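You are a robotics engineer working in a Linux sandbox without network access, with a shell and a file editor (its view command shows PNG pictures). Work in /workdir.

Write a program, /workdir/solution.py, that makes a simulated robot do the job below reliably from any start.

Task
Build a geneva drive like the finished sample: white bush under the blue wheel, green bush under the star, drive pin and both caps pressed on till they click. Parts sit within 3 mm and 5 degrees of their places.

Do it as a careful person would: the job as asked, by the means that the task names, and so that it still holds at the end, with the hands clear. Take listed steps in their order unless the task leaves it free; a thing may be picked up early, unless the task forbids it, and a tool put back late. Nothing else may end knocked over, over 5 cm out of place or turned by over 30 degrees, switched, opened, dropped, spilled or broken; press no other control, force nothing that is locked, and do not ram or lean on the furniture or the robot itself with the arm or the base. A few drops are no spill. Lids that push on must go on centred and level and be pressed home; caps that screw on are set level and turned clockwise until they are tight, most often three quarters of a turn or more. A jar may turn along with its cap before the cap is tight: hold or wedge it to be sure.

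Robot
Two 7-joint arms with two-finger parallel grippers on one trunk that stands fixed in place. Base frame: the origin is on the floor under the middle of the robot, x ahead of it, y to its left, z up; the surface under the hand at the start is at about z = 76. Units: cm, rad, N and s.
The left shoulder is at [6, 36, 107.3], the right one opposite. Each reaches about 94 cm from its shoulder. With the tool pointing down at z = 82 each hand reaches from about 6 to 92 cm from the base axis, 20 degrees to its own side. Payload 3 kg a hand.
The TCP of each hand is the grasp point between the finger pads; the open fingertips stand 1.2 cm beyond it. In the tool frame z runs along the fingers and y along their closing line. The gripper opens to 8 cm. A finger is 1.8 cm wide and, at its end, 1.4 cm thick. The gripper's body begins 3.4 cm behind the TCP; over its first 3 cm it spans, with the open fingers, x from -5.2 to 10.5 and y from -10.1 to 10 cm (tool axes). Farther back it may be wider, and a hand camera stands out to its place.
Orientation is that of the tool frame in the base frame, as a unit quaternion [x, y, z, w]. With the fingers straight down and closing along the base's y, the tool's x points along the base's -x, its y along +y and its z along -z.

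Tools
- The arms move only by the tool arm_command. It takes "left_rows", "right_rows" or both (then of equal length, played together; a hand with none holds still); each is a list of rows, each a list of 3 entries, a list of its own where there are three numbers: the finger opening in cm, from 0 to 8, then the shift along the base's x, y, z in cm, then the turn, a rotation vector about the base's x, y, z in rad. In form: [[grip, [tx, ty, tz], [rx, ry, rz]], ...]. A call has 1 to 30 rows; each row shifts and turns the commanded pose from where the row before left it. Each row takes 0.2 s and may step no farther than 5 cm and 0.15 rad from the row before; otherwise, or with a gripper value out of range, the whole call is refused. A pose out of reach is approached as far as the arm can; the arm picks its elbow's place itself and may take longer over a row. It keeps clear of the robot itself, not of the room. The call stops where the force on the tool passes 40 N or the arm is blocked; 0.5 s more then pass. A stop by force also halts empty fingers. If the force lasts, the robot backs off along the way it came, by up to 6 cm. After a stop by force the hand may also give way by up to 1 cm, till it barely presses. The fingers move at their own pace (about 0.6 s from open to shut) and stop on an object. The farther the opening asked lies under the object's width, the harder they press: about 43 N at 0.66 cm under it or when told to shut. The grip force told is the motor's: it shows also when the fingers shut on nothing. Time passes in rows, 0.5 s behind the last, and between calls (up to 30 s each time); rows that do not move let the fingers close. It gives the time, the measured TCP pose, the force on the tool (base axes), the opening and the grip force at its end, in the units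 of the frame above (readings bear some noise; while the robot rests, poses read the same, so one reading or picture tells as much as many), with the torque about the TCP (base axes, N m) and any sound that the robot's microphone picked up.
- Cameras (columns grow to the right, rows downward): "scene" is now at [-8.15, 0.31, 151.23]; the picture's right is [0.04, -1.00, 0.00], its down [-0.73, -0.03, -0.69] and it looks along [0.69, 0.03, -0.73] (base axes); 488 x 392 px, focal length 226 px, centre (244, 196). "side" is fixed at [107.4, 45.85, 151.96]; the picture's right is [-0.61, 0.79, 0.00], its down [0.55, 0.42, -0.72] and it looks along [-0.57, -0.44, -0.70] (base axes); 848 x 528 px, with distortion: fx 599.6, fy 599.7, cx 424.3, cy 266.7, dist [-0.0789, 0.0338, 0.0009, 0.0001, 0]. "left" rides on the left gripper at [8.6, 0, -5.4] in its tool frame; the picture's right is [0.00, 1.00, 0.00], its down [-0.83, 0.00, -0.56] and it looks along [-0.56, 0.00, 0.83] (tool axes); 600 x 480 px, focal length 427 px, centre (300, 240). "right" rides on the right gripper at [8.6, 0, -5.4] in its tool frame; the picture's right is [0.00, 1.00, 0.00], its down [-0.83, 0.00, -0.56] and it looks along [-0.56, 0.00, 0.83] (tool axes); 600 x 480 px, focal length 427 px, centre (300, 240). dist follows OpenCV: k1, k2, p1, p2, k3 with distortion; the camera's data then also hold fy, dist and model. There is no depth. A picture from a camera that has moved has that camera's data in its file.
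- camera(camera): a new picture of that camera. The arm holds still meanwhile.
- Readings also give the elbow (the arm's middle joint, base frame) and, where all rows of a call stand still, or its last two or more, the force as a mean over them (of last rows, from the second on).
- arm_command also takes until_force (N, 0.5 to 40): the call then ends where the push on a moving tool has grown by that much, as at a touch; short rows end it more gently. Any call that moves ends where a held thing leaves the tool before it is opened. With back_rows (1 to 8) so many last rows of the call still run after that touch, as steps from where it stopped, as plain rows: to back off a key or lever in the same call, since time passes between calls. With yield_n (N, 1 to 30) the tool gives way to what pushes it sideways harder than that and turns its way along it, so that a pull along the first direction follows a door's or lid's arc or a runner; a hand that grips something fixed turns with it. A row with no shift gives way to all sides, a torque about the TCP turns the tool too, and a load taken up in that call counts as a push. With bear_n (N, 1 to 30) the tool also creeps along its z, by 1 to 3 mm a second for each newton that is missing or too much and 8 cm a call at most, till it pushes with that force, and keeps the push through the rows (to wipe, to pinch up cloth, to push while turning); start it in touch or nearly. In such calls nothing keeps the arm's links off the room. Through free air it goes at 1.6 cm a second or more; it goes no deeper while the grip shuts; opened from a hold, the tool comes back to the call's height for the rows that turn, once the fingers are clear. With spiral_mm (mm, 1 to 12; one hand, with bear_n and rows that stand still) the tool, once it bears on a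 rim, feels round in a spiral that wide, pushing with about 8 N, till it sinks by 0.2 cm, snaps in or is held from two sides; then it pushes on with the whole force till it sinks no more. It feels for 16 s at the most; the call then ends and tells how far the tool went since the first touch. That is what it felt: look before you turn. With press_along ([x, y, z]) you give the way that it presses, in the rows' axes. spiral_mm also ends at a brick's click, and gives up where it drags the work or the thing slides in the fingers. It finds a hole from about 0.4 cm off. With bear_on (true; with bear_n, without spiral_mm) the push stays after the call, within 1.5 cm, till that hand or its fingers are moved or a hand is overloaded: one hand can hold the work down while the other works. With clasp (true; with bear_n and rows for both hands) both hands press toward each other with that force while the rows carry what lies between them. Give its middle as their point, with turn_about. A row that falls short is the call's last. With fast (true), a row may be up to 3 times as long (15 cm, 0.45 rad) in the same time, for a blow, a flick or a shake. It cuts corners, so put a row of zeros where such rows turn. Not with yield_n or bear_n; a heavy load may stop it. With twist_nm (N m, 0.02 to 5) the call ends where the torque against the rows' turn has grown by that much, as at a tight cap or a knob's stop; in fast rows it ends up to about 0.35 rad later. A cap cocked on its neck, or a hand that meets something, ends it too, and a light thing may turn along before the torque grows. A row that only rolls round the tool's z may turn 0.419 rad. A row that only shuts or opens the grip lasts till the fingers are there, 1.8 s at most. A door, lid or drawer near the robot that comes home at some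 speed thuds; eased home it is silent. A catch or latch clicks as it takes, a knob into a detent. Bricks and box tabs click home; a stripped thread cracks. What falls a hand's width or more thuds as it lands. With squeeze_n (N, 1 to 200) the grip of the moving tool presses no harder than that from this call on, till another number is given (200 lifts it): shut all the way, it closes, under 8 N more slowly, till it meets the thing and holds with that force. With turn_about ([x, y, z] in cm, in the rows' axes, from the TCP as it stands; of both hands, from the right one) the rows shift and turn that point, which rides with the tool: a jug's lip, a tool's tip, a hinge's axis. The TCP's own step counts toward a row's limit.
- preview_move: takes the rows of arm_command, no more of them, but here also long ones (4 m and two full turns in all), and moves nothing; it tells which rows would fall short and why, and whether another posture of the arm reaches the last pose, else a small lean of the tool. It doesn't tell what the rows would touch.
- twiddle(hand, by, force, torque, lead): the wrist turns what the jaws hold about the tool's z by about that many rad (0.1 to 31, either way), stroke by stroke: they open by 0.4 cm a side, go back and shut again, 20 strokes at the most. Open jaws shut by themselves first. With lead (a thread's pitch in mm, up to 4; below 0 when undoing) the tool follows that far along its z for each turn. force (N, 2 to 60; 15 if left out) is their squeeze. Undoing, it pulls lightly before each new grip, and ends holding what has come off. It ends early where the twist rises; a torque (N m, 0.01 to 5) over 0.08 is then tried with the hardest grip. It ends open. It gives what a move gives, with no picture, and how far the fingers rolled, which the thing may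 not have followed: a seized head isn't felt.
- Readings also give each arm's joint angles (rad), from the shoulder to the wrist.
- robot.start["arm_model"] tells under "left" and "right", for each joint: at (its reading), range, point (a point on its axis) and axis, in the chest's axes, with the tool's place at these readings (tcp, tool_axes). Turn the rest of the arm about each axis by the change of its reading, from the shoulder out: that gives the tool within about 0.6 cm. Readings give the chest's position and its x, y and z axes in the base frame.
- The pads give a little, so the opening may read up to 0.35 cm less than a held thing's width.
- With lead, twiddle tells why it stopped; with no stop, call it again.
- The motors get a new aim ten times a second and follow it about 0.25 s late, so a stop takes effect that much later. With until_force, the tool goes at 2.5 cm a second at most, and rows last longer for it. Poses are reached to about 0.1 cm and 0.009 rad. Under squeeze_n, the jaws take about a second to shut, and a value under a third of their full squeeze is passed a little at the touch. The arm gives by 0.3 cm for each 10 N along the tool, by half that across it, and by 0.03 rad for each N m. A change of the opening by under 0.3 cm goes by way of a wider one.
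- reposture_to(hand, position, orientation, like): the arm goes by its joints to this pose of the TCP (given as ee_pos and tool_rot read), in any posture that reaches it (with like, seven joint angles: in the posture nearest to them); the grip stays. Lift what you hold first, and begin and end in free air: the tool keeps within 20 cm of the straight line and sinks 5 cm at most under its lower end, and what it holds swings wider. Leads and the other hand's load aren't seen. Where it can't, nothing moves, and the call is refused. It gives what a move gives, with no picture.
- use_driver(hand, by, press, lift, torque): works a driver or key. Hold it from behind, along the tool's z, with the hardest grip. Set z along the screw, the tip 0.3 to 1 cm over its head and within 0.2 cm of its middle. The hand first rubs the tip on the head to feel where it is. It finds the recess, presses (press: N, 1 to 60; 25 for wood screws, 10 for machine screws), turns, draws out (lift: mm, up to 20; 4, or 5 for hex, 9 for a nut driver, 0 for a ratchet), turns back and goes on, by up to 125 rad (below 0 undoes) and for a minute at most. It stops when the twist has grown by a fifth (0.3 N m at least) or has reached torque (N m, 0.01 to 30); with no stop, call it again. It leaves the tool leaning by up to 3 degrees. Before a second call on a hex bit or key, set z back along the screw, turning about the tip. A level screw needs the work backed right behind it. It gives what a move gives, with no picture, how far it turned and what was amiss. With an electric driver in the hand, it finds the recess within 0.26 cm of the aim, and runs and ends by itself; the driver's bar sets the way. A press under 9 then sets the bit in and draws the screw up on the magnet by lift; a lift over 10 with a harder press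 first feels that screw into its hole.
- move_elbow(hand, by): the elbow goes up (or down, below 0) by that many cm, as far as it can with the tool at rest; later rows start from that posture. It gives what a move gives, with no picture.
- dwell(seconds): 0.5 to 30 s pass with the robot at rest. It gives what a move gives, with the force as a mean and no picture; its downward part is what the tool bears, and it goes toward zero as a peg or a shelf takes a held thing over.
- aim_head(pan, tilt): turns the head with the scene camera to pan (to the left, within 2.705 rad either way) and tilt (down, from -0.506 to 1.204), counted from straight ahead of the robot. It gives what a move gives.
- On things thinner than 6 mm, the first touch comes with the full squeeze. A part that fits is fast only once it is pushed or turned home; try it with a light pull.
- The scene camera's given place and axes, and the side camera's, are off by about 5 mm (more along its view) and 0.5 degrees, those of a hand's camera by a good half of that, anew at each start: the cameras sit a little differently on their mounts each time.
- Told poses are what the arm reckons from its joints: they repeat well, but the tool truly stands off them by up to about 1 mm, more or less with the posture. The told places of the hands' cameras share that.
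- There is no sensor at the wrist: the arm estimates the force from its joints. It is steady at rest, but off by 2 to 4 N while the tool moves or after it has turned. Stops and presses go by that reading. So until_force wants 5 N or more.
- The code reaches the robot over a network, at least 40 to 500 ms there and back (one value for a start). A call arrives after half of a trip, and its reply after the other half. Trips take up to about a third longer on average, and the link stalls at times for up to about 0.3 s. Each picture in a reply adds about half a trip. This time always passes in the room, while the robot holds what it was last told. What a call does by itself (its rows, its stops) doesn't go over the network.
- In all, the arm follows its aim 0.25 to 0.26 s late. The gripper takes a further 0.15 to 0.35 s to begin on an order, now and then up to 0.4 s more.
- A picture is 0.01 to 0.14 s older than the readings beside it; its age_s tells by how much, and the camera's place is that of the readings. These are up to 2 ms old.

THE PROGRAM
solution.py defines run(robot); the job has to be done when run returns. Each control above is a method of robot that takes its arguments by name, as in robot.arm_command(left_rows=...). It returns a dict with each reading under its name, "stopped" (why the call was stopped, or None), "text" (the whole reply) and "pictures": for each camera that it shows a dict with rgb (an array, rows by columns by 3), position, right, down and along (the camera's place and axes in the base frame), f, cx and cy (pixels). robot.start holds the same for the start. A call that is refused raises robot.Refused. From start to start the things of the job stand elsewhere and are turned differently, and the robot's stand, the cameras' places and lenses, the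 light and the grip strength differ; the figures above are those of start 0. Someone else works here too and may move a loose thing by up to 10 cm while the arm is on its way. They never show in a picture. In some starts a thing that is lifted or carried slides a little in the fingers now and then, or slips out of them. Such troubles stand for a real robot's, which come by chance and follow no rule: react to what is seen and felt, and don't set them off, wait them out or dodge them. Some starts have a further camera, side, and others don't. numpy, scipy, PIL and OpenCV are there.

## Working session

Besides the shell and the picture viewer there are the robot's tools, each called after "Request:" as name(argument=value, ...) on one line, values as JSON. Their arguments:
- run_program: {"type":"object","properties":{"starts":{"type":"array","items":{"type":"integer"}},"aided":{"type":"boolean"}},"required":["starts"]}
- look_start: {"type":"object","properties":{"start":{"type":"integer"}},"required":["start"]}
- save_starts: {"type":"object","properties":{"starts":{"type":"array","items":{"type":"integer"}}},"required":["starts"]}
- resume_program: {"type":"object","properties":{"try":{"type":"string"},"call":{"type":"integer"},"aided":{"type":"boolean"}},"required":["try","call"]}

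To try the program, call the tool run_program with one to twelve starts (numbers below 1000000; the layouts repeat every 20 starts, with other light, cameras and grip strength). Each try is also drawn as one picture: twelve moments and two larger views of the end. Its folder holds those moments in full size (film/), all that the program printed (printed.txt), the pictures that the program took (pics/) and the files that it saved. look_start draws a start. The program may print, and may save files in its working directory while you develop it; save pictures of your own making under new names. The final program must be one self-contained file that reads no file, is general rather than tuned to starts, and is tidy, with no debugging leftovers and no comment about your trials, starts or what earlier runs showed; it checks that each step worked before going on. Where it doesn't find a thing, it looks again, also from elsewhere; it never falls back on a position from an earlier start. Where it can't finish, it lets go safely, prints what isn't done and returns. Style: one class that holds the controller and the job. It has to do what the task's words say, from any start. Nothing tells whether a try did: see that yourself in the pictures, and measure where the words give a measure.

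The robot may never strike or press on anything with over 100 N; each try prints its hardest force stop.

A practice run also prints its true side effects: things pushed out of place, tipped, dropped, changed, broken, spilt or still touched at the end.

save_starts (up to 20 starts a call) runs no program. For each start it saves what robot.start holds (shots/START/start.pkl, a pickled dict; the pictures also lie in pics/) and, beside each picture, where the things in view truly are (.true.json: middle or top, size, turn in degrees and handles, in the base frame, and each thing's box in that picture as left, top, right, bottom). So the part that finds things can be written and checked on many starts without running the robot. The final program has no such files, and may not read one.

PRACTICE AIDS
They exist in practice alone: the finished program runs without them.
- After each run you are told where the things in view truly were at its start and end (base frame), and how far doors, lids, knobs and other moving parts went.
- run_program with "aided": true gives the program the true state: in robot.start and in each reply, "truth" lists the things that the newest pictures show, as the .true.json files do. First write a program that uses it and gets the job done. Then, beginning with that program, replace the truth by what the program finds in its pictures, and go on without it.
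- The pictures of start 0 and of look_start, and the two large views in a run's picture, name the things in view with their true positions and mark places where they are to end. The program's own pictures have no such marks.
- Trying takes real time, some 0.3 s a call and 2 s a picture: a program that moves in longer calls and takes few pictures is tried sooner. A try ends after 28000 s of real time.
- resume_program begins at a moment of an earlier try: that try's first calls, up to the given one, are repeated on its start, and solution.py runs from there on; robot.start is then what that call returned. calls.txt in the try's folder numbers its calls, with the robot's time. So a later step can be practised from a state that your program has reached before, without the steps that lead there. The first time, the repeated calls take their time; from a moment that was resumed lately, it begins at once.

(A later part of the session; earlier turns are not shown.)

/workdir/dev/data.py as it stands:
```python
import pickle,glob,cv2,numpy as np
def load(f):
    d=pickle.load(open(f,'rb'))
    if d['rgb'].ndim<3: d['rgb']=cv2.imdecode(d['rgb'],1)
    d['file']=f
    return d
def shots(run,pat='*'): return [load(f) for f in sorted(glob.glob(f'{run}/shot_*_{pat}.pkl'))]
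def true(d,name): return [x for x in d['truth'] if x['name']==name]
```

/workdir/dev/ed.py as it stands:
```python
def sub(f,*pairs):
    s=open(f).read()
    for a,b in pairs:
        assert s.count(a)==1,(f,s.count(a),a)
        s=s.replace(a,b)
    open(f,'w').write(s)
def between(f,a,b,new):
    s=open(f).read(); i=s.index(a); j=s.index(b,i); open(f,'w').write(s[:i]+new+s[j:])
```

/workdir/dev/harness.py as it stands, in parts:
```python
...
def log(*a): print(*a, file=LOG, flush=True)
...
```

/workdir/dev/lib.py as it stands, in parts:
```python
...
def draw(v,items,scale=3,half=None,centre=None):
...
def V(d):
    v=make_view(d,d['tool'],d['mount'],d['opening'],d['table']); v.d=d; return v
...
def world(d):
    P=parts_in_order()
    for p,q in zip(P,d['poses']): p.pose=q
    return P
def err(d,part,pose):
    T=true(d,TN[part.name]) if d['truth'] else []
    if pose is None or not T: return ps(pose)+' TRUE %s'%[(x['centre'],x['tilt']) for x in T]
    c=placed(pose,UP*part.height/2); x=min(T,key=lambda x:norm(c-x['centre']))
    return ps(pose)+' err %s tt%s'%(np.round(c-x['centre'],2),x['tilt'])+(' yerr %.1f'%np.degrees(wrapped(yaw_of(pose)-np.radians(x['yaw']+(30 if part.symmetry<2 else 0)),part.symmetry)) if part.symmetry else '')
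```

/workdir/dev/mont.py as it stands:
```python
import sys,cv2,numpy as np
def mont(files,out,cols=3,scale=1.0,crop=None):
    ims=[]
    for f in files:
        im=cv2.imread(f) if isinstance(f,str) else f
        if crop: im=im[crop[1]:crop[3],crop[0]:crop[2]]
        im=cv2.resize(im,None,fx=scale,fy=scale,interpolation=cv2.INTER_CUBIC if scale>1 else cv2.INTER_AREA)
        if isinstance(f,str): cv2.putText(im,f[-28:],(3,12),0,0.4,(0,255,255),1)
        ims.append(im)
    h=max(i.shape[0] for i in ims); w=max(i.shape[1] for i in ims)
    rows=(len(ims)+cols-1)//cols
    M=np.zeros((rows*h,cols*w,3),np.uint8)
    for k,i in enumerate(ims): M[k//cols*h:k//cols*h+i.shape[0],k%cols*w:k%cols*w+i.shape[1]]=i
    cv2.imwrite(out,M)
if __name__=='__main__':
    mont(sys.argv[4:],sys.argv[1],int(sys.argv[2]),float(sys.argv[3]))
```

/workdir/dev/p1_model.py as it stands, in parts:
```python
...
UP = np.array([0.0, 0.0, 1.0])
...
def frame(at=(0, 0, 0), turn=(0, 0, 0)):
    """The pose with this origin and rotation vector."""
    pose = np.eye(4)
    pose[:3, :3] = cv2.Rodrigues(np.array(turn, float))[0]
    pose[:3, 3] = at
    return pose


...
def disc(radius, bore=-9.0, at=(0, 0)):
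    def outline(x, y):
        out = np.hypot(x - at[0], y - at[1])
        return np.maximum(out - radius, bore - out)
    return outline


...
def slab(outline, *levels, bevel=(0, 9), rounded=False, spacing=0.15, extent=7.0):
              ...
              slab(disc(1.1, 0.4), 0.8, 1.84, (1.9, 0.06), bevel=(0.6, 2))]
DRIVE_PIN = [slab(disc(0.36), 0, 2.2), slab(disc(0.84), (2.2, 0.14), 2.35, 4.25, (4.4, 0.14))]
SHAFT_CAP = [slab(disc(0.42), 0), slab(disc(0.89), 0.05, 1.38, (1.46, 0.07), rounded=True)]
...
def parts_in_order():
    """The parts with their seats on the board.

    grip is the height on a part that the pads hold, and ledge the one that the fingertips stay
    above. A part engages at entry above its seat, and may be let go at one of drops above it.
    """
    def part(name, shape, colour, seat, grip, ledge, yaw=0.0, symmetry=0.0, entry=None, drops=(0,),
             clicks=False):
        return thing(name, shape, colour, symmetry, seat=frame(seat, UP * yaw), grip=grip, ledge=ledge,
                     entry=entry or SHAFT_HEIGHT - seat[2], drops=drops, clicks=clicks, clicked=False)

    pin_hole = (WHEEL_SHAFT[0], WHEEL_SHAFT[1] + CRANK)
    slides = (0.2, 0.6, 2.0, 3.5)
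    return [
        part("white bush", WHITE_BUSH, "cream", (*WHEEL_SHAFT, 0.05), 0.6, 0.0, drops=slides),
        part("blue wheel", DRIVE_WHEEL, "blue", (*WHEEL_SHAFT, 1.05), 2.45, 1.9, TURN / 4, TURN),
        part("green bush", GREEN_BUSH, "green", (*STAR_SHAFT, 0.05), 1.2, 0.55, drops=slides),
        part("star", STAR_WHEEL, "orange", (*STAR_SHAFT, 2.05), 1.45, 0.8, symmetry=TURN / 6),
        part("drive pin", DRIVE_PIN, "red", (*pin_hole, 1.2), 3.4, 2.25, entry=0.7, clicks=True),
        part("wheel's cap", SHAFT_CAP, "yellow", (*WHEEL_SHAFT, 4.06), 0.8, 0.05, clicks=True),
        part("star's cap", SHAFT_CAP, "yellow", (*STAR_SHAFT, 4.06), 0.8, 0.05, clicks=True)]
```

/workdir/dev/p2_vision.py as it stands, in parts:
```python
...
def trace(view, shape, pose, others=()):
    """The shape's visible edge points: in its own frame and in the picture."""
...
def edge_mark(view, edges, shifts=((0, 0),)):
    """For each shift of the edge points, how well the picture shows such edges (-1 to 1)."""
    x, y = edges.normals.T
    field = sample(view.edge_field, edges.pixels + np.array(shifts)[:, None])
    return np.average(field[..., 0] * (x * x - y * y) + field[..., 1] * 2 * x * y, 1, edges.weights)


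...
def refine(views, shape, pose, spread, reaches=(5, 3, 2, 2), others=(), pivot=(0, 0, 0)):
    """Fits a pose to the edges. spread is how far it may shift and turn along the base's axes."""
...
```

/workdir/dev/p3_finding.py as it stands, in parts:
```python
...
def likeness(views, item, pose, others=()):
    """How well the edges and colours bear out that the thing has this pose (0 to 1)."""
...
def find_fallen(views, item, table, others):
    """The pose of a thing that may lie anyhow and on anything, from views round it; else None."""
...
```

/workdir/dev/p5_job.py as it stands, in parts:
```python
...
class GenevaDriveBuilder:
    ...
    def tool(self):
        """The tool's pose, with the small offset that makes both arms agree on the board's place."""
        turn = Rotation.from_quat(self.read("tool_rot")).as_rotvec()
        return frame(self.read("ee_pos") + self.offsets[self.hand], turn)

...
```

```bash
cd /workdir/runs; cat > ../dev/short.sh <<'E'
#!/bin/bash
# condensed log: from a DROP/trouble to the next good seat
grep -v -E "^cal|^   [a-z]|turn_crank|inspect|set_down|insert True|check_hold True" $1/log.txt | sed -e 's/  */ /g; s/row [0-9]* ([a-z]* hand): the force on the tool changed.*//; s/{.until_force.: \([0-9.]*\)}/uf\1/' | awk '/DROP|search|False|push_home|Trace|left the tool|REPOS|spiral/{p=1} p{ if ($1=="preview") {n++; if(n>1) next} else n=0; print} /find_on_seat 0/{p=0}' | cut -c1-${2:-140}
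E
for s in 10 15; do echo == $s; ../dev/short.sh 009_start$s; done
```

```text
== 10
DROP white bush #62 [55.94 0.39 81.94] t77 y-96.7
 #76 t121 l search [54.14 -1.3 76.07] t0 y3.2 err [ 0.04 -0.1 0.07] tt180 L [0.78, 0.79]
 #77 t121 l way_to_seat white bush cpu14 l 3.6 leans 0.00 0.00 goal t0 drop 0.6 w2.2 L []
 #85 t141 l pick True [54.09 -1.23 76.07] t0 y3.3 err [-0.01 -0.03 0.07] tt180 hold [0.04 0.01 0.84] w 2.11 f 25 L [0.0, 0.82]
DROP white bush #88 [48.33 4.48 81.1 ] t77 y83.0
 #102 t170 l search [48.76 7.36 76.07] t0 y2.8 err [-0.04 -0.04 0.07] tt0 L [0.8, 0.79]
 #103 t170 l way_to_seat white bush cpu20 l 3.5 leans 0.00 0.00 goal t0 drop 0.6 w2.2 L []
 #110 t187 l pick True [48.76 7.45 76.07] t0 y2.7 err [-0.04 -0.05 0.07] tt1 hold [0.01 0.01 0.9 ] w 2.09 f 25 L [0.0, 0.72]
 #119 t199 l find_on_seat 0.01 [65.83 11.44 78.2 ] t0 y0.0 err [-0.07 0.04 0.1 ] tt0 off [0. 0. 0.08] L [0.59]
 #123 t205 l pick False [ 50.73 -12.24 76.06] t0 y-70.2 err [ 0.03 -0.04 0.01] tt0 yerr -0.2 L [0.18, 0.92]
 #124 t205 l way_to_seat blue wheel cpu24 l 0.6 leans 0.00 0.00 goal t0 drop 0 w1.6 L []
 #131 t217 l pick True [ 50.78 -12.23 76.06] t0 y-69.9 err [ 0.08 -0.03 0.01] tt0 yerr 0.1 hold [-0.09 0.01 0.9 ] w 1.56 f 25 L [0.0, 0.87]
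 #140 t233 l find_on_seat 0.07 [65.83 11.45 79.15] t0 y89.9 err [-0.07 -0.05 0.1 ] tt0 yerr -0.1 off [0. 0.01 0.03] L [0.75]
 #161 t268 l search [53.58 9.45 76.07] t0 y102.4 err [-0.02 -0.05 0.07] tt0 L [0.92, 0.92]
 #161 t268 l pick False [53.58 9.45 76.07] t0 y102.4 err [-0.02 -0.05 0.07] tt0 L []
 #162 t268 l way_to_seat green bush cpu34 l 0.9 leans 0.00 0.00 goal t0 drop 0.6 w2.2 L []
 #169 t284 l pick True [53.53 9.5 76.07] t0 y102.4 err [-0.07 -0. 0.07] tt0 hold [0.05 0.01 0.72] w 2.15 f 25 L [0.0, 0.9]
DROP green bush #172 [50.09 26.89 80.99] t77 y-170.6
 #186 t313 l search [51.38 32.38 76.07] t0 y-11.2 err [-0.02 -0.02 0.07] tt0 L [0.89, 0.89]
 #187 t313 l way_to_seat green bush cpu38 l 0.9 leans 0.00 0.00 goal t0 drop 0.6 w2.2 L []
 #194 t329 l pick True [51.3 32.39 76.07] t0 y-11.2 err [-0.1 -0. 0.07] tt0 hold [0.03 0.01 0.78] w 2.11 f 25 L [0.0, 0.91]
 #203 t342 l find_on_seat 0.05 [65.84 4.44 78.2 ] t0 y0.0 err [-0.06 0.04 0.1 ] tt0 off [0.01 0. 0.08] L [0.7]
 REPOSTURE #206 left [ 38. 44. 102.07] [-0.613, -0.679, 0.377, 2.8, 0.274, 1.002, -0.463] None
 #207 t354 r way_to_seat star cpu41 r 0.1 leans 0.00 0.00 goal t0 drop 0 w2.2 L []
 #214 t366 r pick True [ 69.98 -13.46 76.06] t0 y22.4 err [-0.02 -0.06 0.01] tt0 yerr 0.4 hold [-0.04 -0.01 0.72] w 2.13 f 25 L [0.0, 0.87]
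 #223 t378 r find_on_seat 0.1 [65.84 4.43 80.1 ] t0 y0.4 err [-0.06 0.03 0.05] tt0 yerr 0.4 off [ 0.01 -0.01 -0.01] L [0.74]
DROP drive pin #236 [66.16 7.61 82.16] t29 y-89.3
 #273 t481 l search [99.91 5.48 76.59] t90 y-2.9 err [33.91 -1. -5.11] tt90 L [0.08, 0.08]
 #273 t481 l way_to_seat drive pin cpu69 NONE L []
 #274 t481 l way_to_seat drive pin cpu70 l 5.4 leans 0.67 0.90 goal t0 drop 0 w1.7 L []
 #275 t481 l way_to_seat drive pin cpu71 l 5.6 leans 0.37 1.20 goal t0 drop 0 w1.7 L []
 #276 t481 l way_to_seat drive pin cpu72 l 5.5 leans 0.67 0.90 goal t0 drop 0 w1.7 L []
 #277 t481 l way_to_seat drive pin cpu73 l 5.8 leans 0.37 1.20 goal t0 drop 0 w1.7 L []
 #277 t481 l way_to_table drive pin cpu73 NONE L []
 REPOSTURE #280 left [ 38. 44. 102.07] [-0.613, -0.682, 0.377, 2.803, 0.279, 1.0, -0.463] None
cpu 73.3288542
== 15
DROP white bush #64 [55.25 -1.87 80.62] t77 y83.1
 #78 t145 r search [52.4 -0.09 75.99] t0 y-121.5 err [-0. 0.01 -0.01] tt180 L [0.76, 0.76]
 #81 t159 l way_to_seat white bush cpu15 l 3.5 leans 0.00 0.00 goal t0 drop 0.6 w2.2 L []
 #88 t173 l pick True [52.34 -0.05 75.99] t0 y-121.5 err [-0.06 0.05 -0.01] tt180 hold [-0.1 0.01 0.84] w 2.13 f 24 L [0.0, 0.6]
DROP white bush #91 [45.65 18.68 80.52] t77 y-32.6
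 #105 t204 l search [51.03 20.39 75.99] t0 y0.4 err [-0.07 -0.11 -0.01] tt0 L [0.72, 0.72]
 #108 t215 r way_to_seat white bush cpu21 r 3.5 leans 0.00 0.00 goal t0 drop 0.6 w2.2 L []
 #116 t231 r pick True [50.98 20.45 75.99] t0 y0.3 err [-0.02 -0.05 -0.01] tt0 hold [-0.01 -0. 0.78] w 2.10 f 24 L [0.25, 0.79]
 #125 t246 r find_on_seat 0.04 [65.77 1.45 78.11] t0 y0.1 err [-0.03 -0.05 0.01] tt0 off [-0. -0. 0.07] L [0.69]
 #129 t252 r pick False [ 50.84 -22.38 75.98] t0 y6.5 err [ 0.04 0.02 -0.07] tt0 yerr 0.5 L [0.0, 0.88]
 REPOSTURE #132 right [ 38. -44. 101.99] [-0.616, -0.679, 0.38, 2.8, 0.281, 1.002, -0.468] None
 #133 t264 l way_to_seat blue wheel cpu24 l 0.5 leans 0.00 0.00 goal t0 drop 0 w1.6 L []
 #141 t279 l pick True [ 50.8 -22.35 75.99] t0 y6.5 err [-0.01 0.05 -0.06] tt0 yerr 0.5 hold [-0.01 -0.01 0.85] w 1.57 f 24 L [0.0, 0.81]
 #150 t294 l find_on_seat 0.07 [65.77 1.45 79. ] t0 y90.2 err [-0.03 -0.05 -0.05] tt0 yerr 0.2 off [-0.01 0. -0.04] L [0.71]
DROP green bush #165 [59.4 -6.87 82.64] t77 y-173.1
 #179 t354 r search [ 59.4 -11.87 78.04] t0 y1.0 err [-0. 0.03 -0.06] tt180 L [0.84, 0.83]
 REPOSTURE #182 right [ 38. -44. 101.99] [-0.62, -0.679, 0.382, 2.801, 0.281, 1.002, -0.469] None
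 #183 t371 l way_to_seat green bush cpu34 l 0.8 leans 0.00 0.00 goal t0 drop 0.6 w2.2 L []
 #191 t386 l pick True [ 59.42 -11.94 78.04] t0 y0.9 err [ 0.02 -0.05 -0.06] tt180 hold [ 0.01 -0. 0.87] w 2.13 f 24 L [0.0, 0.9]
 #200 t399 l find_on_seat 0.03 [65.77 -5.55 77.94] t0 y0.1 err [-0.03 -0.05 -0.16] tt180 off [-0.01 -0. -0.1 ] L [0.62]
DROP drive pin #230 [ 54.3 -12.8 80.84] t29 y-45.1
 #244 t474 r search [ 54.81 -14.04 76.83] t90 y20.3 err [-0.01 -0.06 -0.07] tt90 L [0.33, 0.1]
 #245 t474 r way_to_seat drive pin cpu44 r 5.5 leans 0.77 0.80 goal t0 drop 0 w1.7 L []
 #260 t508 r search [ 54.85 -13.99 76.83] t90 y-10.9 err [ 0. -0.03 -0.07] tt90 L [0.1, 0.29]
 #260 t508 r pick False [ 54.85 -13.99 76.83] t90 y-10.9 err [ 0. -0.03 -0.07] tt90 L []
 #261 t508 r way_to_seat drive pin cpu49 r 5.5 leans 0.77 0.80 goal t0 drop 0 w1.7 L []
 #268 t524 r pick True [ 54.94 -14.09 76.83] t90 y-10.7 err [ 0.09 -0.14 0.03] tt90 hold [-0.01 0.02 1.15] w 1.61 f 24 L [0.0, 0.51]
 #272 t533 r check_hold False [65.69 4.88 81.19] t0 y169.8 err [-0.01 -0.02 -0.21] tt0 hold [-0.01 0.02 1.15] L [0.31, 0.0]
 #275 t536 r check_hold False [65.8 4.94 81.22] t0 y170.4 err [-0. 0.04 -0.28] tt0 hold [-0.01 0.02 1.15] L [0.33, 0.0]
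 #278 t540 r check_hold False [65.78 4.97 81.19] t0 y170.0 err [-0.03 -0.02 -0.21] tt0 hold [-0.01 0.02 1.15] L [0.33, 0.0]
 #295 t576 r search [ 54.91 -13.95 76.83] t90 y-15.6 err [ 0.06 -0.1 0.03] tt90 L [0.22, 0.09]
 #296 t576 r way_to_seat drive pin cpu55 r 5.5 leans 0.77 0.80 goal t0 drop 0 w1.7 L []
 #303 t592 r pick True [ 55.06 -13.98 76.83] t90 y-14.7 err [ 0.19 -0.06 0.03] tt90 hold [ 0.01 -0.02 1.28] w 1.57 f 24 L [0.0, 0.56]
 #307 t601 r check_hold False [65.68 4.83 81.16] t0 y160.1 err [-0.02 -0.06 -0.24] tt1 hold [ 0.01 -0.02 1.28] L [0.29, 0.0]
 #310 t604 r check_hold False [65.77 4.95 81.2 ] t0 y160.0 err [-0.04 -0.04 -0.2 ] tt1 hold [ 0.01 -0.02 1.28] L [0.3, 0.0]
 #313 t607 r check_hold False [65.75 4.99 81.2 ] t0 y160.1 err [-0.04 -0.02 -0.2 ] tt1 hold [ 0.01 -0.02 1.28] L [0.29, 0.0]
 #330 t644 r search [ 54.88 -14.06 76.82] t90 y-8.9 err [ 0.03 -0.11 0.02] tt90 L [0.0, 0.17]
 #331 t644 r way_to_seat drive pin cpu60 r 5.5 leans 0.77 0.80 goal t0 drop 0 w1.7 L []
 #338 t659 r pick True [ 54.98 -14.12 76.83] t90 y-10.8 err [ 0.07 -0.11 -0.07] tt89 hold [ 0. -0.02 1.22] w 1.57 f 24 L [0.0, 0.55]
 #342 t668 r check_hold False [65.75 4.88 81.22] t0 y170.4 err [ 0.06 -0.01 -0.18] tt1 hold [ 0. -0.02 1.22] L [0.26, 0.0]
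 #345 t671 r check_hold False [65.76 4.95 81.17] t0 y169.8 err [ 0.06 -0.06 -0.13] tt1 hold [ 0. -0.02 1.22] L [0.25, 0.0]
 #348 t674 r check_hold False [65.75 4.92 81.16] t0 y169.9 err [ 0.04 -0.07 -0.14] tt1 hold [ 0. -0.02 1.22] L [0.25, 0.0]
 #365 t711 r search [ 54.98 -14.01 76.83] t90 y16.7 err [ 0.05 -0.03 0.03] tt90 L [0.17, 0.36]
 #366 t711 r way_to_seat drive pin cpu65 r 5.5 leans 0.77 0.80 goal t0 drop 0 w1.7 L []
 #373 t727 r pick True [ 55.17 -14.01 76.82] t90 y17.9 err [ 0.1 -0.08 0.03] tt90 hold [0.02 0.01 1.18] w 1.61 f 24 L [0.0, 0.54]
 #377 t735 r check_hold False [65.85 5.1 81.19] t0 y-159.8 err [-0.05 -0. -0.21] tt1 hold [0.02 0.01 1.18] L [0.33, 0.0]
 #380 t738 r check_hold False [65.76 4.93 81.23] t0 y-159.8 err [-0.04 0.03 -0.17] tt1 hold [0.02 0.01 1.18] L [0.33, 0.0]
 #383 t742 r check_hold False [65.74 4.94 81.18] t0 y-160.3 err [ 0.04 0.03 -0.22] tt1 hold [0.02 0.01 1.18] L [0.34, 0.0]
 #400 t778 r search [ 54.99 -14.02 76.82] t90 y18.2 err [-0.04 -0.04 0.02] tt90 L [0.43, 0.13]
 #401 t778 r way_to_seat drive pin cpu71 r 5.5 leans 0.77 0.80 goal t0 drop 0 w1.7 L []
 #408 t794 r pick True [ 55.24 -13.94 76.82] t90 y20.6 err [ 0.14 -0.14 0.02] tt90 hold [-0.07 -0.02 1.21] w 1.61 f 24 L [0.0, 0.55]
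 #412 t803 r check_hold False [65.73 4.88 81.13] t0 y-159.6 err [-0.07 -0.01 -0.17] tt1 hold [-0.07 -0.02 1.21] L [0.29, 0.0]
 #415 t806 r check_hold False [65.7 4.97 81.23] t0 y-160.4 err [ 0. -0.03 -0.17] tt1 hold [-0.07 -0.02 1.21] L [0.3, 0.0]
 #418 t810 r check_hold False [65.8 4.89 81.21] t0 y-159.9 err [-0.01 -0.01 -0.19] tt1 hold [-0.07 -0.02 1.21] L [0.3, 0.0]
 #435 t846 r search [ 55. -13.97 76.83] t90 y21.8 err [ 0.04 -0.13 0.03] tt90 L [0.06, 0.08]
 #436 t846 r way_to_seat drive pin cpu76 r 5.5 leans 0.77 0.80 goal t0 drop 0 w1.7 L []
 #443 t862 r pick True [ 55.16 -13.99 76.83] t90 y22.6 err [ 0.18 -0.07 -0.07] tt90 hold [-0.02 -0.01 1.16] w 1.57 f 24 L [0.0, 0.55]
 #447 t871 r check_hold False [65.8 4.88 81.17] t0 y-159.6 err [-0. -0.03 -0.23] tt0 hold [-0.02 -0.01 1.16] L [0.28, 0.0]
 #450 t874 r check_hold False [65.74 4.98 81.17] t0 y-160.0 err [ 0.04 -0.03 -0.23] tt0 hold [-0.02 -0.01 1.16] L [0.28, 0.0]
 #453 t877 r check_hold False [65.78 4.94 81.16] t0 y-160.0 err [-0.02 -0.05 -0.24] tt0 hold [-0.02 -0.01 1.16] L [0.29, 0.0]
 #470 t914 r search [ 55.04 -13.9 76.83] t90 y11.6 err [ 0.05 -0.09 0.03] tt90 L [0.57, 0.3]
 #471 t914 r way_to_seat drive pin cpu82 r 5.6 leans 0.77 0.80 goal t0 drop 0 w1.7 L []
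 #478 t930 r pick True [ 55.3 -13.79 76.82] t90 y13.2 err [ 0.17 -0.03 0.02] tt90 hold [-0.01 -0.09 1.24] w 1.57 f 24 L [0.0, 0.57]
 #482 t939 r check_hold False [65.69 4.88 81.25] t0 y-169.8 err [-0.1 -0.13 -0.15] tt1 hold [-0.01 -0.09 1.24] L [0.27, 0.0]
 #485 t942 r check_hold False [65.8 4.96 81.14] t0 y-170.1 err [-0.12 -0.13 -0.16] tt1 hold [-0.01 -0.09 1.24] L [0.26, 0.0]
 #488 t946 r check_hold False [65.71 4.94 81.19] t0 y-170.0 err [-0.09 -0.05 -0.21] tt1 hold [-0.01 -0.09 1.24] L [0.26, 0.0]
 #505 t982 r search [ 55.1 -13.84 76.82] t90 y7.4 err [ 0. -0.04 0.02] tt90 L [0.11, 0.34]
 REPOSTURE #508 right [ 38. -44. 101.99] [-0.62, -0.682, 0.382, 2.805, 0.281, 0.997, -0.475] None
cpu 86.726588644
```

```bash
cd /workdir/dev; ls ../runs/009_start10 | grep -E "shot_2[3-5]" | tr '\n' ' '; cat > t9.py <<'E'
from lib import *
ims=[]
for n in (268,272):
    d=load(glob.glob('../runs/009_start15/shot_%03d_*'%n)[0]); v=V(d); P=world(d); h=load(glob.glob('../runs/009_start15/shot_272_*')[0])['hold']
    ims.append(draw(v,[(DRIVE_PIN,v.tool@h)],2,260))
for f in sorted(glob.glob('../runs/009_start10/shot_2[45]*'))[1:4]:
    d=load(f); v=V(d); im=d['rgb'][...,::-1].copy(); cs=cv2.findContours(v.masks['red'],cv2.RETR_LIST,cv2.CHAIN_APPROX_NONE)[0]; cv2.drawContours(im,cs,-1,(0,255,0),1); ims.append(im[:,40:560])
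mont(ims,'m.png',3,0.9)
E
python t9.py
```

```text
shot_233_pick.pkl shot_241_search.pkl shot_244_search.pkl shot_247_search.pkl shot_250_search.pkl shot_254_search.pkl shot_257_search.pkl 
```

View /workdir/dev/m.png

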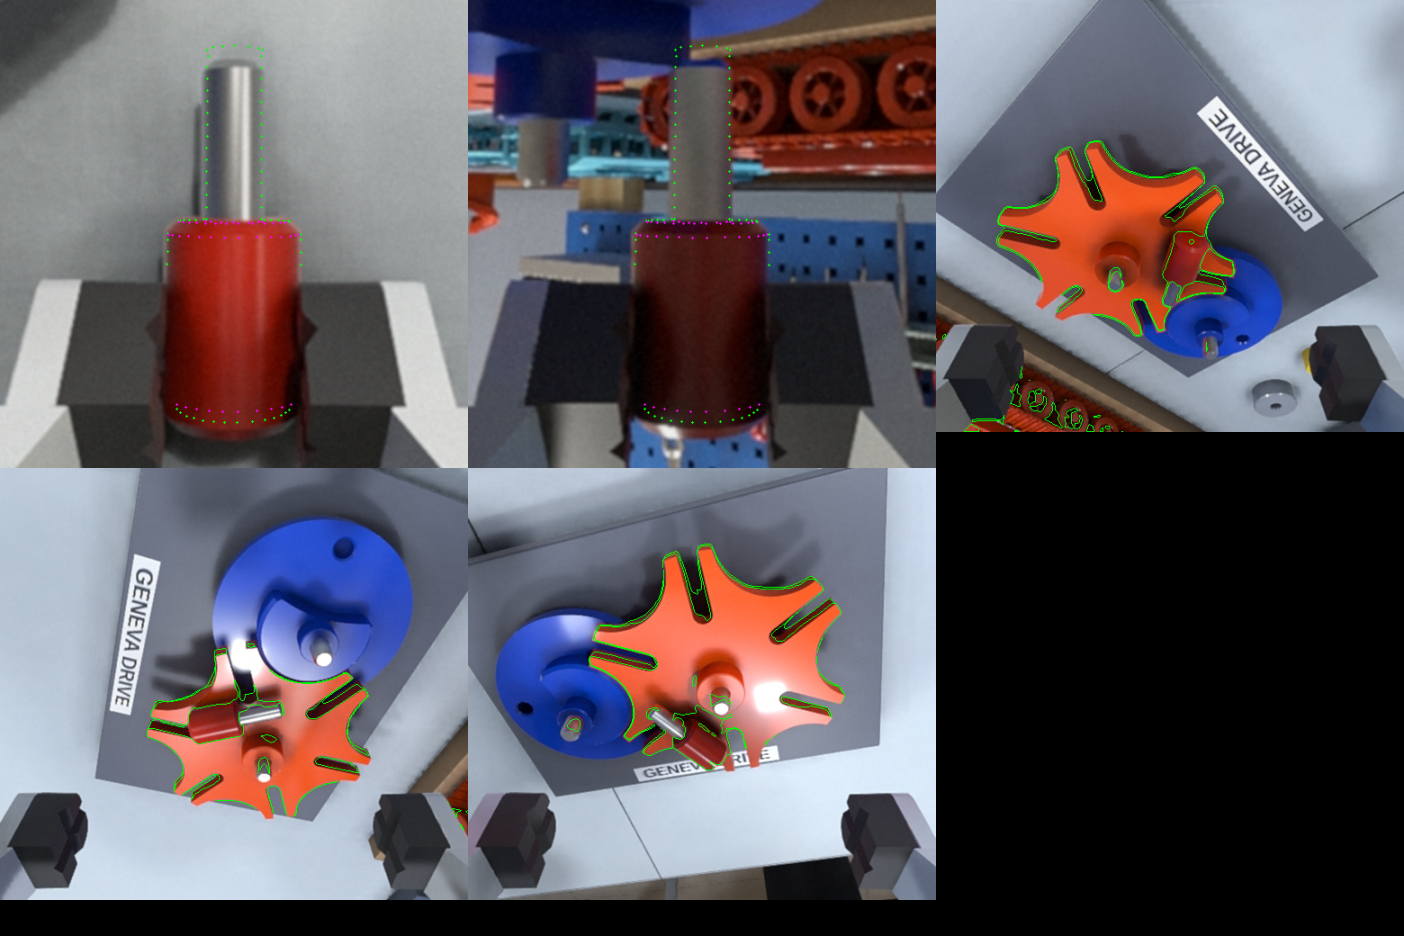

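```bash
cd /workdir/dev; python - <<'E'
from ed import *
sub('p1_model.py',("DRIVE_PIN = [slab(disc(0.36), 0, 2.2), slab(disc(0.84), (2.2, 0.14), 2.35, 4.25, (4.4, 0.14))]",
"DRIVE_PIN = [slab(disc(0.36), (0, 0.1), 0.1, 2.03),\n             slab(disc(0.84), (2.03, 0.15), 2.2, 4.25, (4.4, 0.14))]"),("3.4, 2.25, entry","3.4, 2.2, entry"))
E
cat > t9.py <<'E'
from lib import *
import time
ims=[]
for run,n,m in (('009_start15',268,272),('009_start15',272,272),('008_start14',207,209),('008_start14',209,209)):
    d=load(glob.glob('../runs/%s/shot_%03d_*'%(run,n))[0]); v=V(d); P=world(d); h=load(glob.glob('../runs/%s/shot_%03d_*'%(run,m))[0])['hold']
    p=v.tool@h@frame(UP*.17); p=refine([v],DRIVE_PIN,p,[.05,.05,.05,.01,.01,.01],(6,3,2)); print(err(d,P[4],p),likeness([v],P[4],p),edge_mark(v,trace(v,DRIVE_PIN,p)),v.scale)
    ims.append(draw(v,[(DRIVE_PIN,p)],3,330)[:,170:490])
S=[load(f) for f in sorted(glob.glob('../runs/009_start10/shot_2[45]*'))[1:4]]; vs=[V(d) for d in S]; P=world(S[0]); k=4; O=[q for q in P if q is not P[k] and q.pose is not None]
t=time.time(); p=find_fallen(vs,P[k],S[1]['table'],O); print(P[k].name,err(S[1],P[k],p),'%.1fs'%(time.time()-t), p is not None and likeness(vs,P[k],p))
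mont(ims,'m.png',4,1)
E
python t9.py; cd ../runs; for s in 18 19; do echo == $s; ../dev/short.sh 009_start$s 120 | awk '/DROP drive/{p=1} p' | grep -v -E "REPOS|way_to_seat.*leans 0.00" | head -42; done
```

```text
[ 54.81 -13.97  76.86] t90 y-10.6 err [-0.04 -0.02  0.07] tt90 0.6963754382219277 [0.696] 39.49556707818068
[65.68  4.86 81.36] t0 y169.9 err [-0.03 -0.03 -0.04] tt0 0.3586268101257377 [0.359] 61.4793320372135
[41.91  3.29 76.87] t90 y2.3 err [ 0.   -0.01  0.07] tt90 0.3575690894522716 [0.358] 38.1387719055704
[60.6  10.04 81.32] t1 y0.1 err [-0.03  0.13  0.02] tt0 0.36442374862893157 [0.364] 73.09207378540827
drive pin None TRUE [([63.8, 6.6, 81.7], 90)] 5.1s False
== 18
DROP drive pin #295 [53.53 -7.87 79.01] t29 y-46.6
 #311 t613 r search [56.87 -8.07 76.87] t90 y-9.1 err [ 0.09 -0.07 -0.03] tt90 L [0.19, 0.08]
 #315 t630 l way_to_seat drive pin cpu94 l 5.5 leans 0.37 1.20 goal t0 drop 0 w1.7 L []
 #322 t642 l pick True [56.72 -8.01 76.87] t90 y-8.3 err [-0.06 0.06 0.07] tt90 hold [0.13 0. 0.86] w 1.57 f 40 L [0.0, 
 #325 t648 l measure_wheel [65.88 11.47 79.06] t0 y115.7 err [-0.02 -0.03 0.01] tt0 yerr 25.7 L []
 #328 653.5 uf16 [64.47, 15.55, 83.51] F [-0.3, -0.1, 1.9] w 1.57 
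 #329 655.3 uf19 [64.49, 15.58, 83.5] F [-0.2, 1.0, 2.9] w 1.57 
 #330 657.0 uf19 [64.56, 15.61, 83.48] F [0.0, 1.2, 3.2] w 1.57 
 #331 673.8 {'spiral_mm': 4, 'bear_n': 16, 'press_along': [0, 0, -1]} [64.55, 15.55, 83.42] F [2.1, 0.3, 6.7] w 1.57 
 ['the left tool went since the first touch: [0.01, -0.05, -0.04]']
 #332 t674 l insert False off [0.1 0.05 0.63] L []
 #335 t676 l measure_wheel [65.89 11.46 79.06] t0 y80.7 err [-0.01 -0.04 0.01] tt0 yerr -1.3 L []
 #338 682.7 uf16 [66.64, 15.79, 82.82] F [-0.5, -0.2, 1.3] w 1.57 snap 
 #342 t687 l find_on_seat 0.04 [65.85 14.98 79.51] t0 y-0.0 err [ 0.05 -0.02 0.31] tt0 off [-0.02 0. 0.28] L [0.92]
DROP wheel's cap #365 [46.91 19.92 81.85] t77 y107.3
 #379 t755 l search [45.26 29.92 76.92] t90 y-13.6 err [ 0.05 -0.08 0.02] tt90 L [0.73, 0.64]
 #380 t755 l way_to_table wheel's cap cpu105 l 6.4 leans 0.37 0.75 goal t26 drop 0.4 w1.8 L []
 #400 t794 l search [54.56 29.61 76.91] t90 y10.7 err [0.07 0.07 0.01] tt90 L [0.59, 0.62]
 #400 t794 l pick False [54.56 29.61 76.91] t90 y10.7 err [0.07 0.07 0.01] tt90 L []
 #404 t808 r way_to_table wheel's cap cpu112 r 6.1 leans 0.37 0.75 goal t26 drop 0.4 w1.8 L []
 #412 t823 r pick True [54.61 29.63 76.91] t90 y10.6 err [ 0.12 -0.01 -0.19] tt91 hold [-0.13 -0.05 0.9 ] w 1.71 f 40 L 
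 #429 t852 r search [48.1 1.56 76.03] t0 y21.3 err [-0. -0.04 0.06] tt0 L [0.93, 0.75]
 #440 t879 l pick True [48.16 1.66 76.03] t0 y21.3 err [-0.04 0.06 -0.04] tt0 hold [0.04 0.01 0.61] w 1.69 f 40 L [0.15,
 #446 887.8 uf16 [65.82, 11.52, 83.47] F [-1.1, -0.1, 0.0] w 1.69 snap 
 #449 t892 l find_on_seat 0.03 [65.87 11.5 82.04] t0 y0.1 err [ 0.07 -0. -0.13] tt0 off [-0.01 -0.01 -0.05] L [0.93]
DROP star's cap #463 [46.62 -1.45 81.12] t77 y11.6
 #477 t942 r search [47.35 0.67 76.92] t90 y-34.5 err [-0.02 -0. 0.02] tt90 L [0.68, 0.72]
 #480 t955 l way_to_table star's cap cpu123 l 6.7 leans 0.67 0.45 goal t26 drop 0.4 w1.8 L []
 #487 t967 l pick True [47.41 0.69 76.92] t90 y-33.7 err [0.04 0.02 0.02] tt90 hold [-0.03 -0. 0.92] w 1.69 f 40 L [0.0,
 #504 t997 l search [48.14 1.49 76.03] t0 y12.9 err [ 0.04 -0.01 0.06] tt0 L [0.93, 0.76]
 #512 t1012 l pick True [48.09 1.52 76.03] t0 y12.8 err [-0.01 0.02 -0.04] tt0 hold [0. 0.01 0.69] w 1.67 f 40 L [0.0, 0
 #518 1020.3 uf16 [65.8, 4.56, 83.59] F [-1.9, 1.5, 2.9] w 1.67 snap 
 #521 t1024 l find_on_seat 0.04 [65.88 4.49 82.13] t0 y0.1 err [-0.02 -0.01 -0.04] tt0 off [-0.01 -0.01 0.04] L [0.86]
cpu 137.363871893
== 19
DROP drive pin #223 [46.2 23.27 78.46] t29 y37.5
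 #237 t401 l search [57.96 27.26 76.9 ] t90 y-13.1 err [0.11 0.06 0. ] tt90 L [0.12, 0.02]
 #237 t401 l way_to_seat drive pin cpu43 NONE L []
 #238 t401 l way_to_seat drive pin cpu43 l 5.2 leans 0.67 0.90 goal t0 drop 0 w1.7 L []
 #242 t418 r way_to_seat drive pin cpu44 r 6.0 leans 0.77 0.80 goal t0 drop 0 w1.7 L []
 #245 t421 l way_to_seat drive pin cpu45 l 5.3 leans 0.67 0.90 goal t0 drop 0 w1.7 L []
 #246 t421 l way_to_seat drive pin cpu46 l 6.4 leans 0.67 0.90 goal t0 drop 0 w1.7 L []
 #247 t421 l way_to_table drive pin cpu52 l 3.7 leans 0.03 0.08 goal t90 drop 0.4 w1.7 L []
 #267 t460 l search [48.72 27.01 76.9 ] t90 y-26.6 err [0.15 0.11 0. ] tt90 L [0.32, 0.34]
 #267 t460 l pick False [48.72 27.01 76.9 ] t90 y-26.6 err [0.15 0.11 0. ] tt90 L []
 #270 t469 r way_to_seat drive pin cpu55 r 6.0 leans 0.77 0.80 goal t0 drop 0 w1.7 L []
 #278 t483 r pick True [48.73 26.93 76.89] t90 y-29.2 err [0.15 0.04 0.1 ] tt90 hold [ 0.07 -0.05 1.14] w 1.58 f 30 L [0
 #282 t492 r check_hold False [55.93 15.02 81.31] t0 y110.1 err [-0.06 0.04 -0.09] tt1 hold [ 0.07 -0.05 1.14] L [0.37, 
 #285 t494 r check_hold False [55.8 14.99 81.26] t0 y109.8 err [-0.09 -0.02 -0.14] tt0 hold [ 0.07 -0.05 1.14] L [0.32, 
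 #288 t497 r check_hold False [55.82 15. 81.3 ] t0 y109.8 err [-0.08 -0. -0.1 ] tt1 hold [ 0.07 -0.05 1.14] L [0.38, 0.0
 #309 t536 l search [48.87 26.94 76.9 ] t90 y7.0 err [ 0.09 -0.04 0.1 ] tt90 L [0.28, 0.41]
 #312 t544 r way_to_seat drive pin cpu58 r 5.9 leans 0.77 0.80 goal t0 drop 0 w1.7 L []
 #320 t558 r pick True [48.97 27.1 76.89] t90 y8.6 err [ 0.2 0.06 -0. ] tt90 hold [ 0.04 -0.02 1.25] w 1.58 f 31 L [0.03
 #324 t567 r check_hold False [55.68 14.87 81.21] t0 y150.4 err [-0.11 -0.03 -0.29] tt1 hold [ 0.04 -0.02 1.25] L [0.33,
 #327 t570 r check_hold False [55.84 15.02 81.27] t0 y149.9 err [-0.05 -0.09 -0.23] tt1 hold [ 0.04 -0.02 1.25] L [0.34,
 #330 t572 r check_hold False [55.79 14.92 81.3 ] t0 y149.5 err [-0.11 -0.09 -0.3 ] tt1 hold [ 0.04 -0.02 1.25] L [0.34,
 #351 t611 l search [48.89 26.82 76.9 ] t90 y4.4 err [ 0.1 -0.08 0.1 ] tt90 L [0.29, 0.43]
 #355 t621 r way_to_seat drive pin cpu61 r 5.9 leans 0.77 0.80 goal t0 drop 0 w1.7 L []
 #374 t655 l search [48.85 26.92 76.9 ] t90 y6.6 err [ 0.07 -0.04 0.1 ] tt90 L [0.48, 0.38]
 #374 t655 l pick False [48.85 26.92 76.9 ] t90 y6.6 err [ 0.07 -0.04 0.1 ] tt90 L []
 #377 t664 r way_to_seat drive pin cpu64 r 5.9 leans 0.77 0.80 goal t0 drop 0 w1.7 L []
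 #396 t698 l search [48.84 27.04 76.9 ] t90 y17.3 err [ 0.07 -0. 0.1 ] tt90 L [0.22, 0.39]
 #396 t698 l pick False [48.84 27.04 76.9 ] t90 y17.3 err [ 0.07 -0. 0.1 ] tt90 L []
 #399 t706 r way_to_seat drive pin cpu66 r 6.1 leans 0.77 0.80 goal t0 drop 0 w1.7 L []
 #418 t740 l search [48.87 26.94 76.9 ] t90 y7.1 err [ 0.09 -0.05 0.1 ] tt90 L [0.53, 0.53]
 #418 t740 l pick False [48.87 26.94 76.9 ] t90 y7.1 err [ 0.09 -0.05 0.1 ] tt90 L []
 #422 t750 r way_to_seat drive pin cpu69 r 5.9 leans 0.77 0.80 goal t0 drop 0 w1.7 L []
 #430 t763 r pick True [48.95 27.09 76.9 ] t90 y9.1 err [ 0.18 0.03 -0. ] tt90 hold [ 0.1 -0.01 1.16] w 1.59 f 30 L [0.0
 #434 t772 r check_hold False [55.92 14.85 81.27] t0 y150.4 err [-0.09 -0.04 -0.23] tt1 hold [ 0.1 -0.01 1.16] L [0.37, 
 #437 t774 r check_hold False [55.85 15.03 81.28] t0 y149.5 err [-0.06 -0.08 -0.22] tt2 hold [ 0.1 -0.01 1.16] L [0.3, 0
 #440 t777 r check_hold False [55.87 14.95 81.22] t0 y150.1 err [-0.03 -0.04 -0.28] tt1 hold [ 0.1 -0.01 1.16] L [0.31, 
 #461 t816 l search [48.81 27. 76.9 ] t90 y6.3 err [0.03 0.01 0.1 ] tt90 L [0.25, 0.4]
 #464 t824 r way_to_seat drive pin cpu72 r 6.0 leans 0.77 0.80 goal t0 drop 0 w1.7 L []
 #483 t858 l search [48.86 26.96 76.9 ] t90 y4.1 err [ 0.08 -0.01 0.1 ] tt90 L [0.51, 0.36]
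 #483 t858 l pick False [48.86 26.96 76.9 ] t90 y4.1 err [ 0.08 -0.01 0.1 ] tt90 L []
cpu 73.48416779
```

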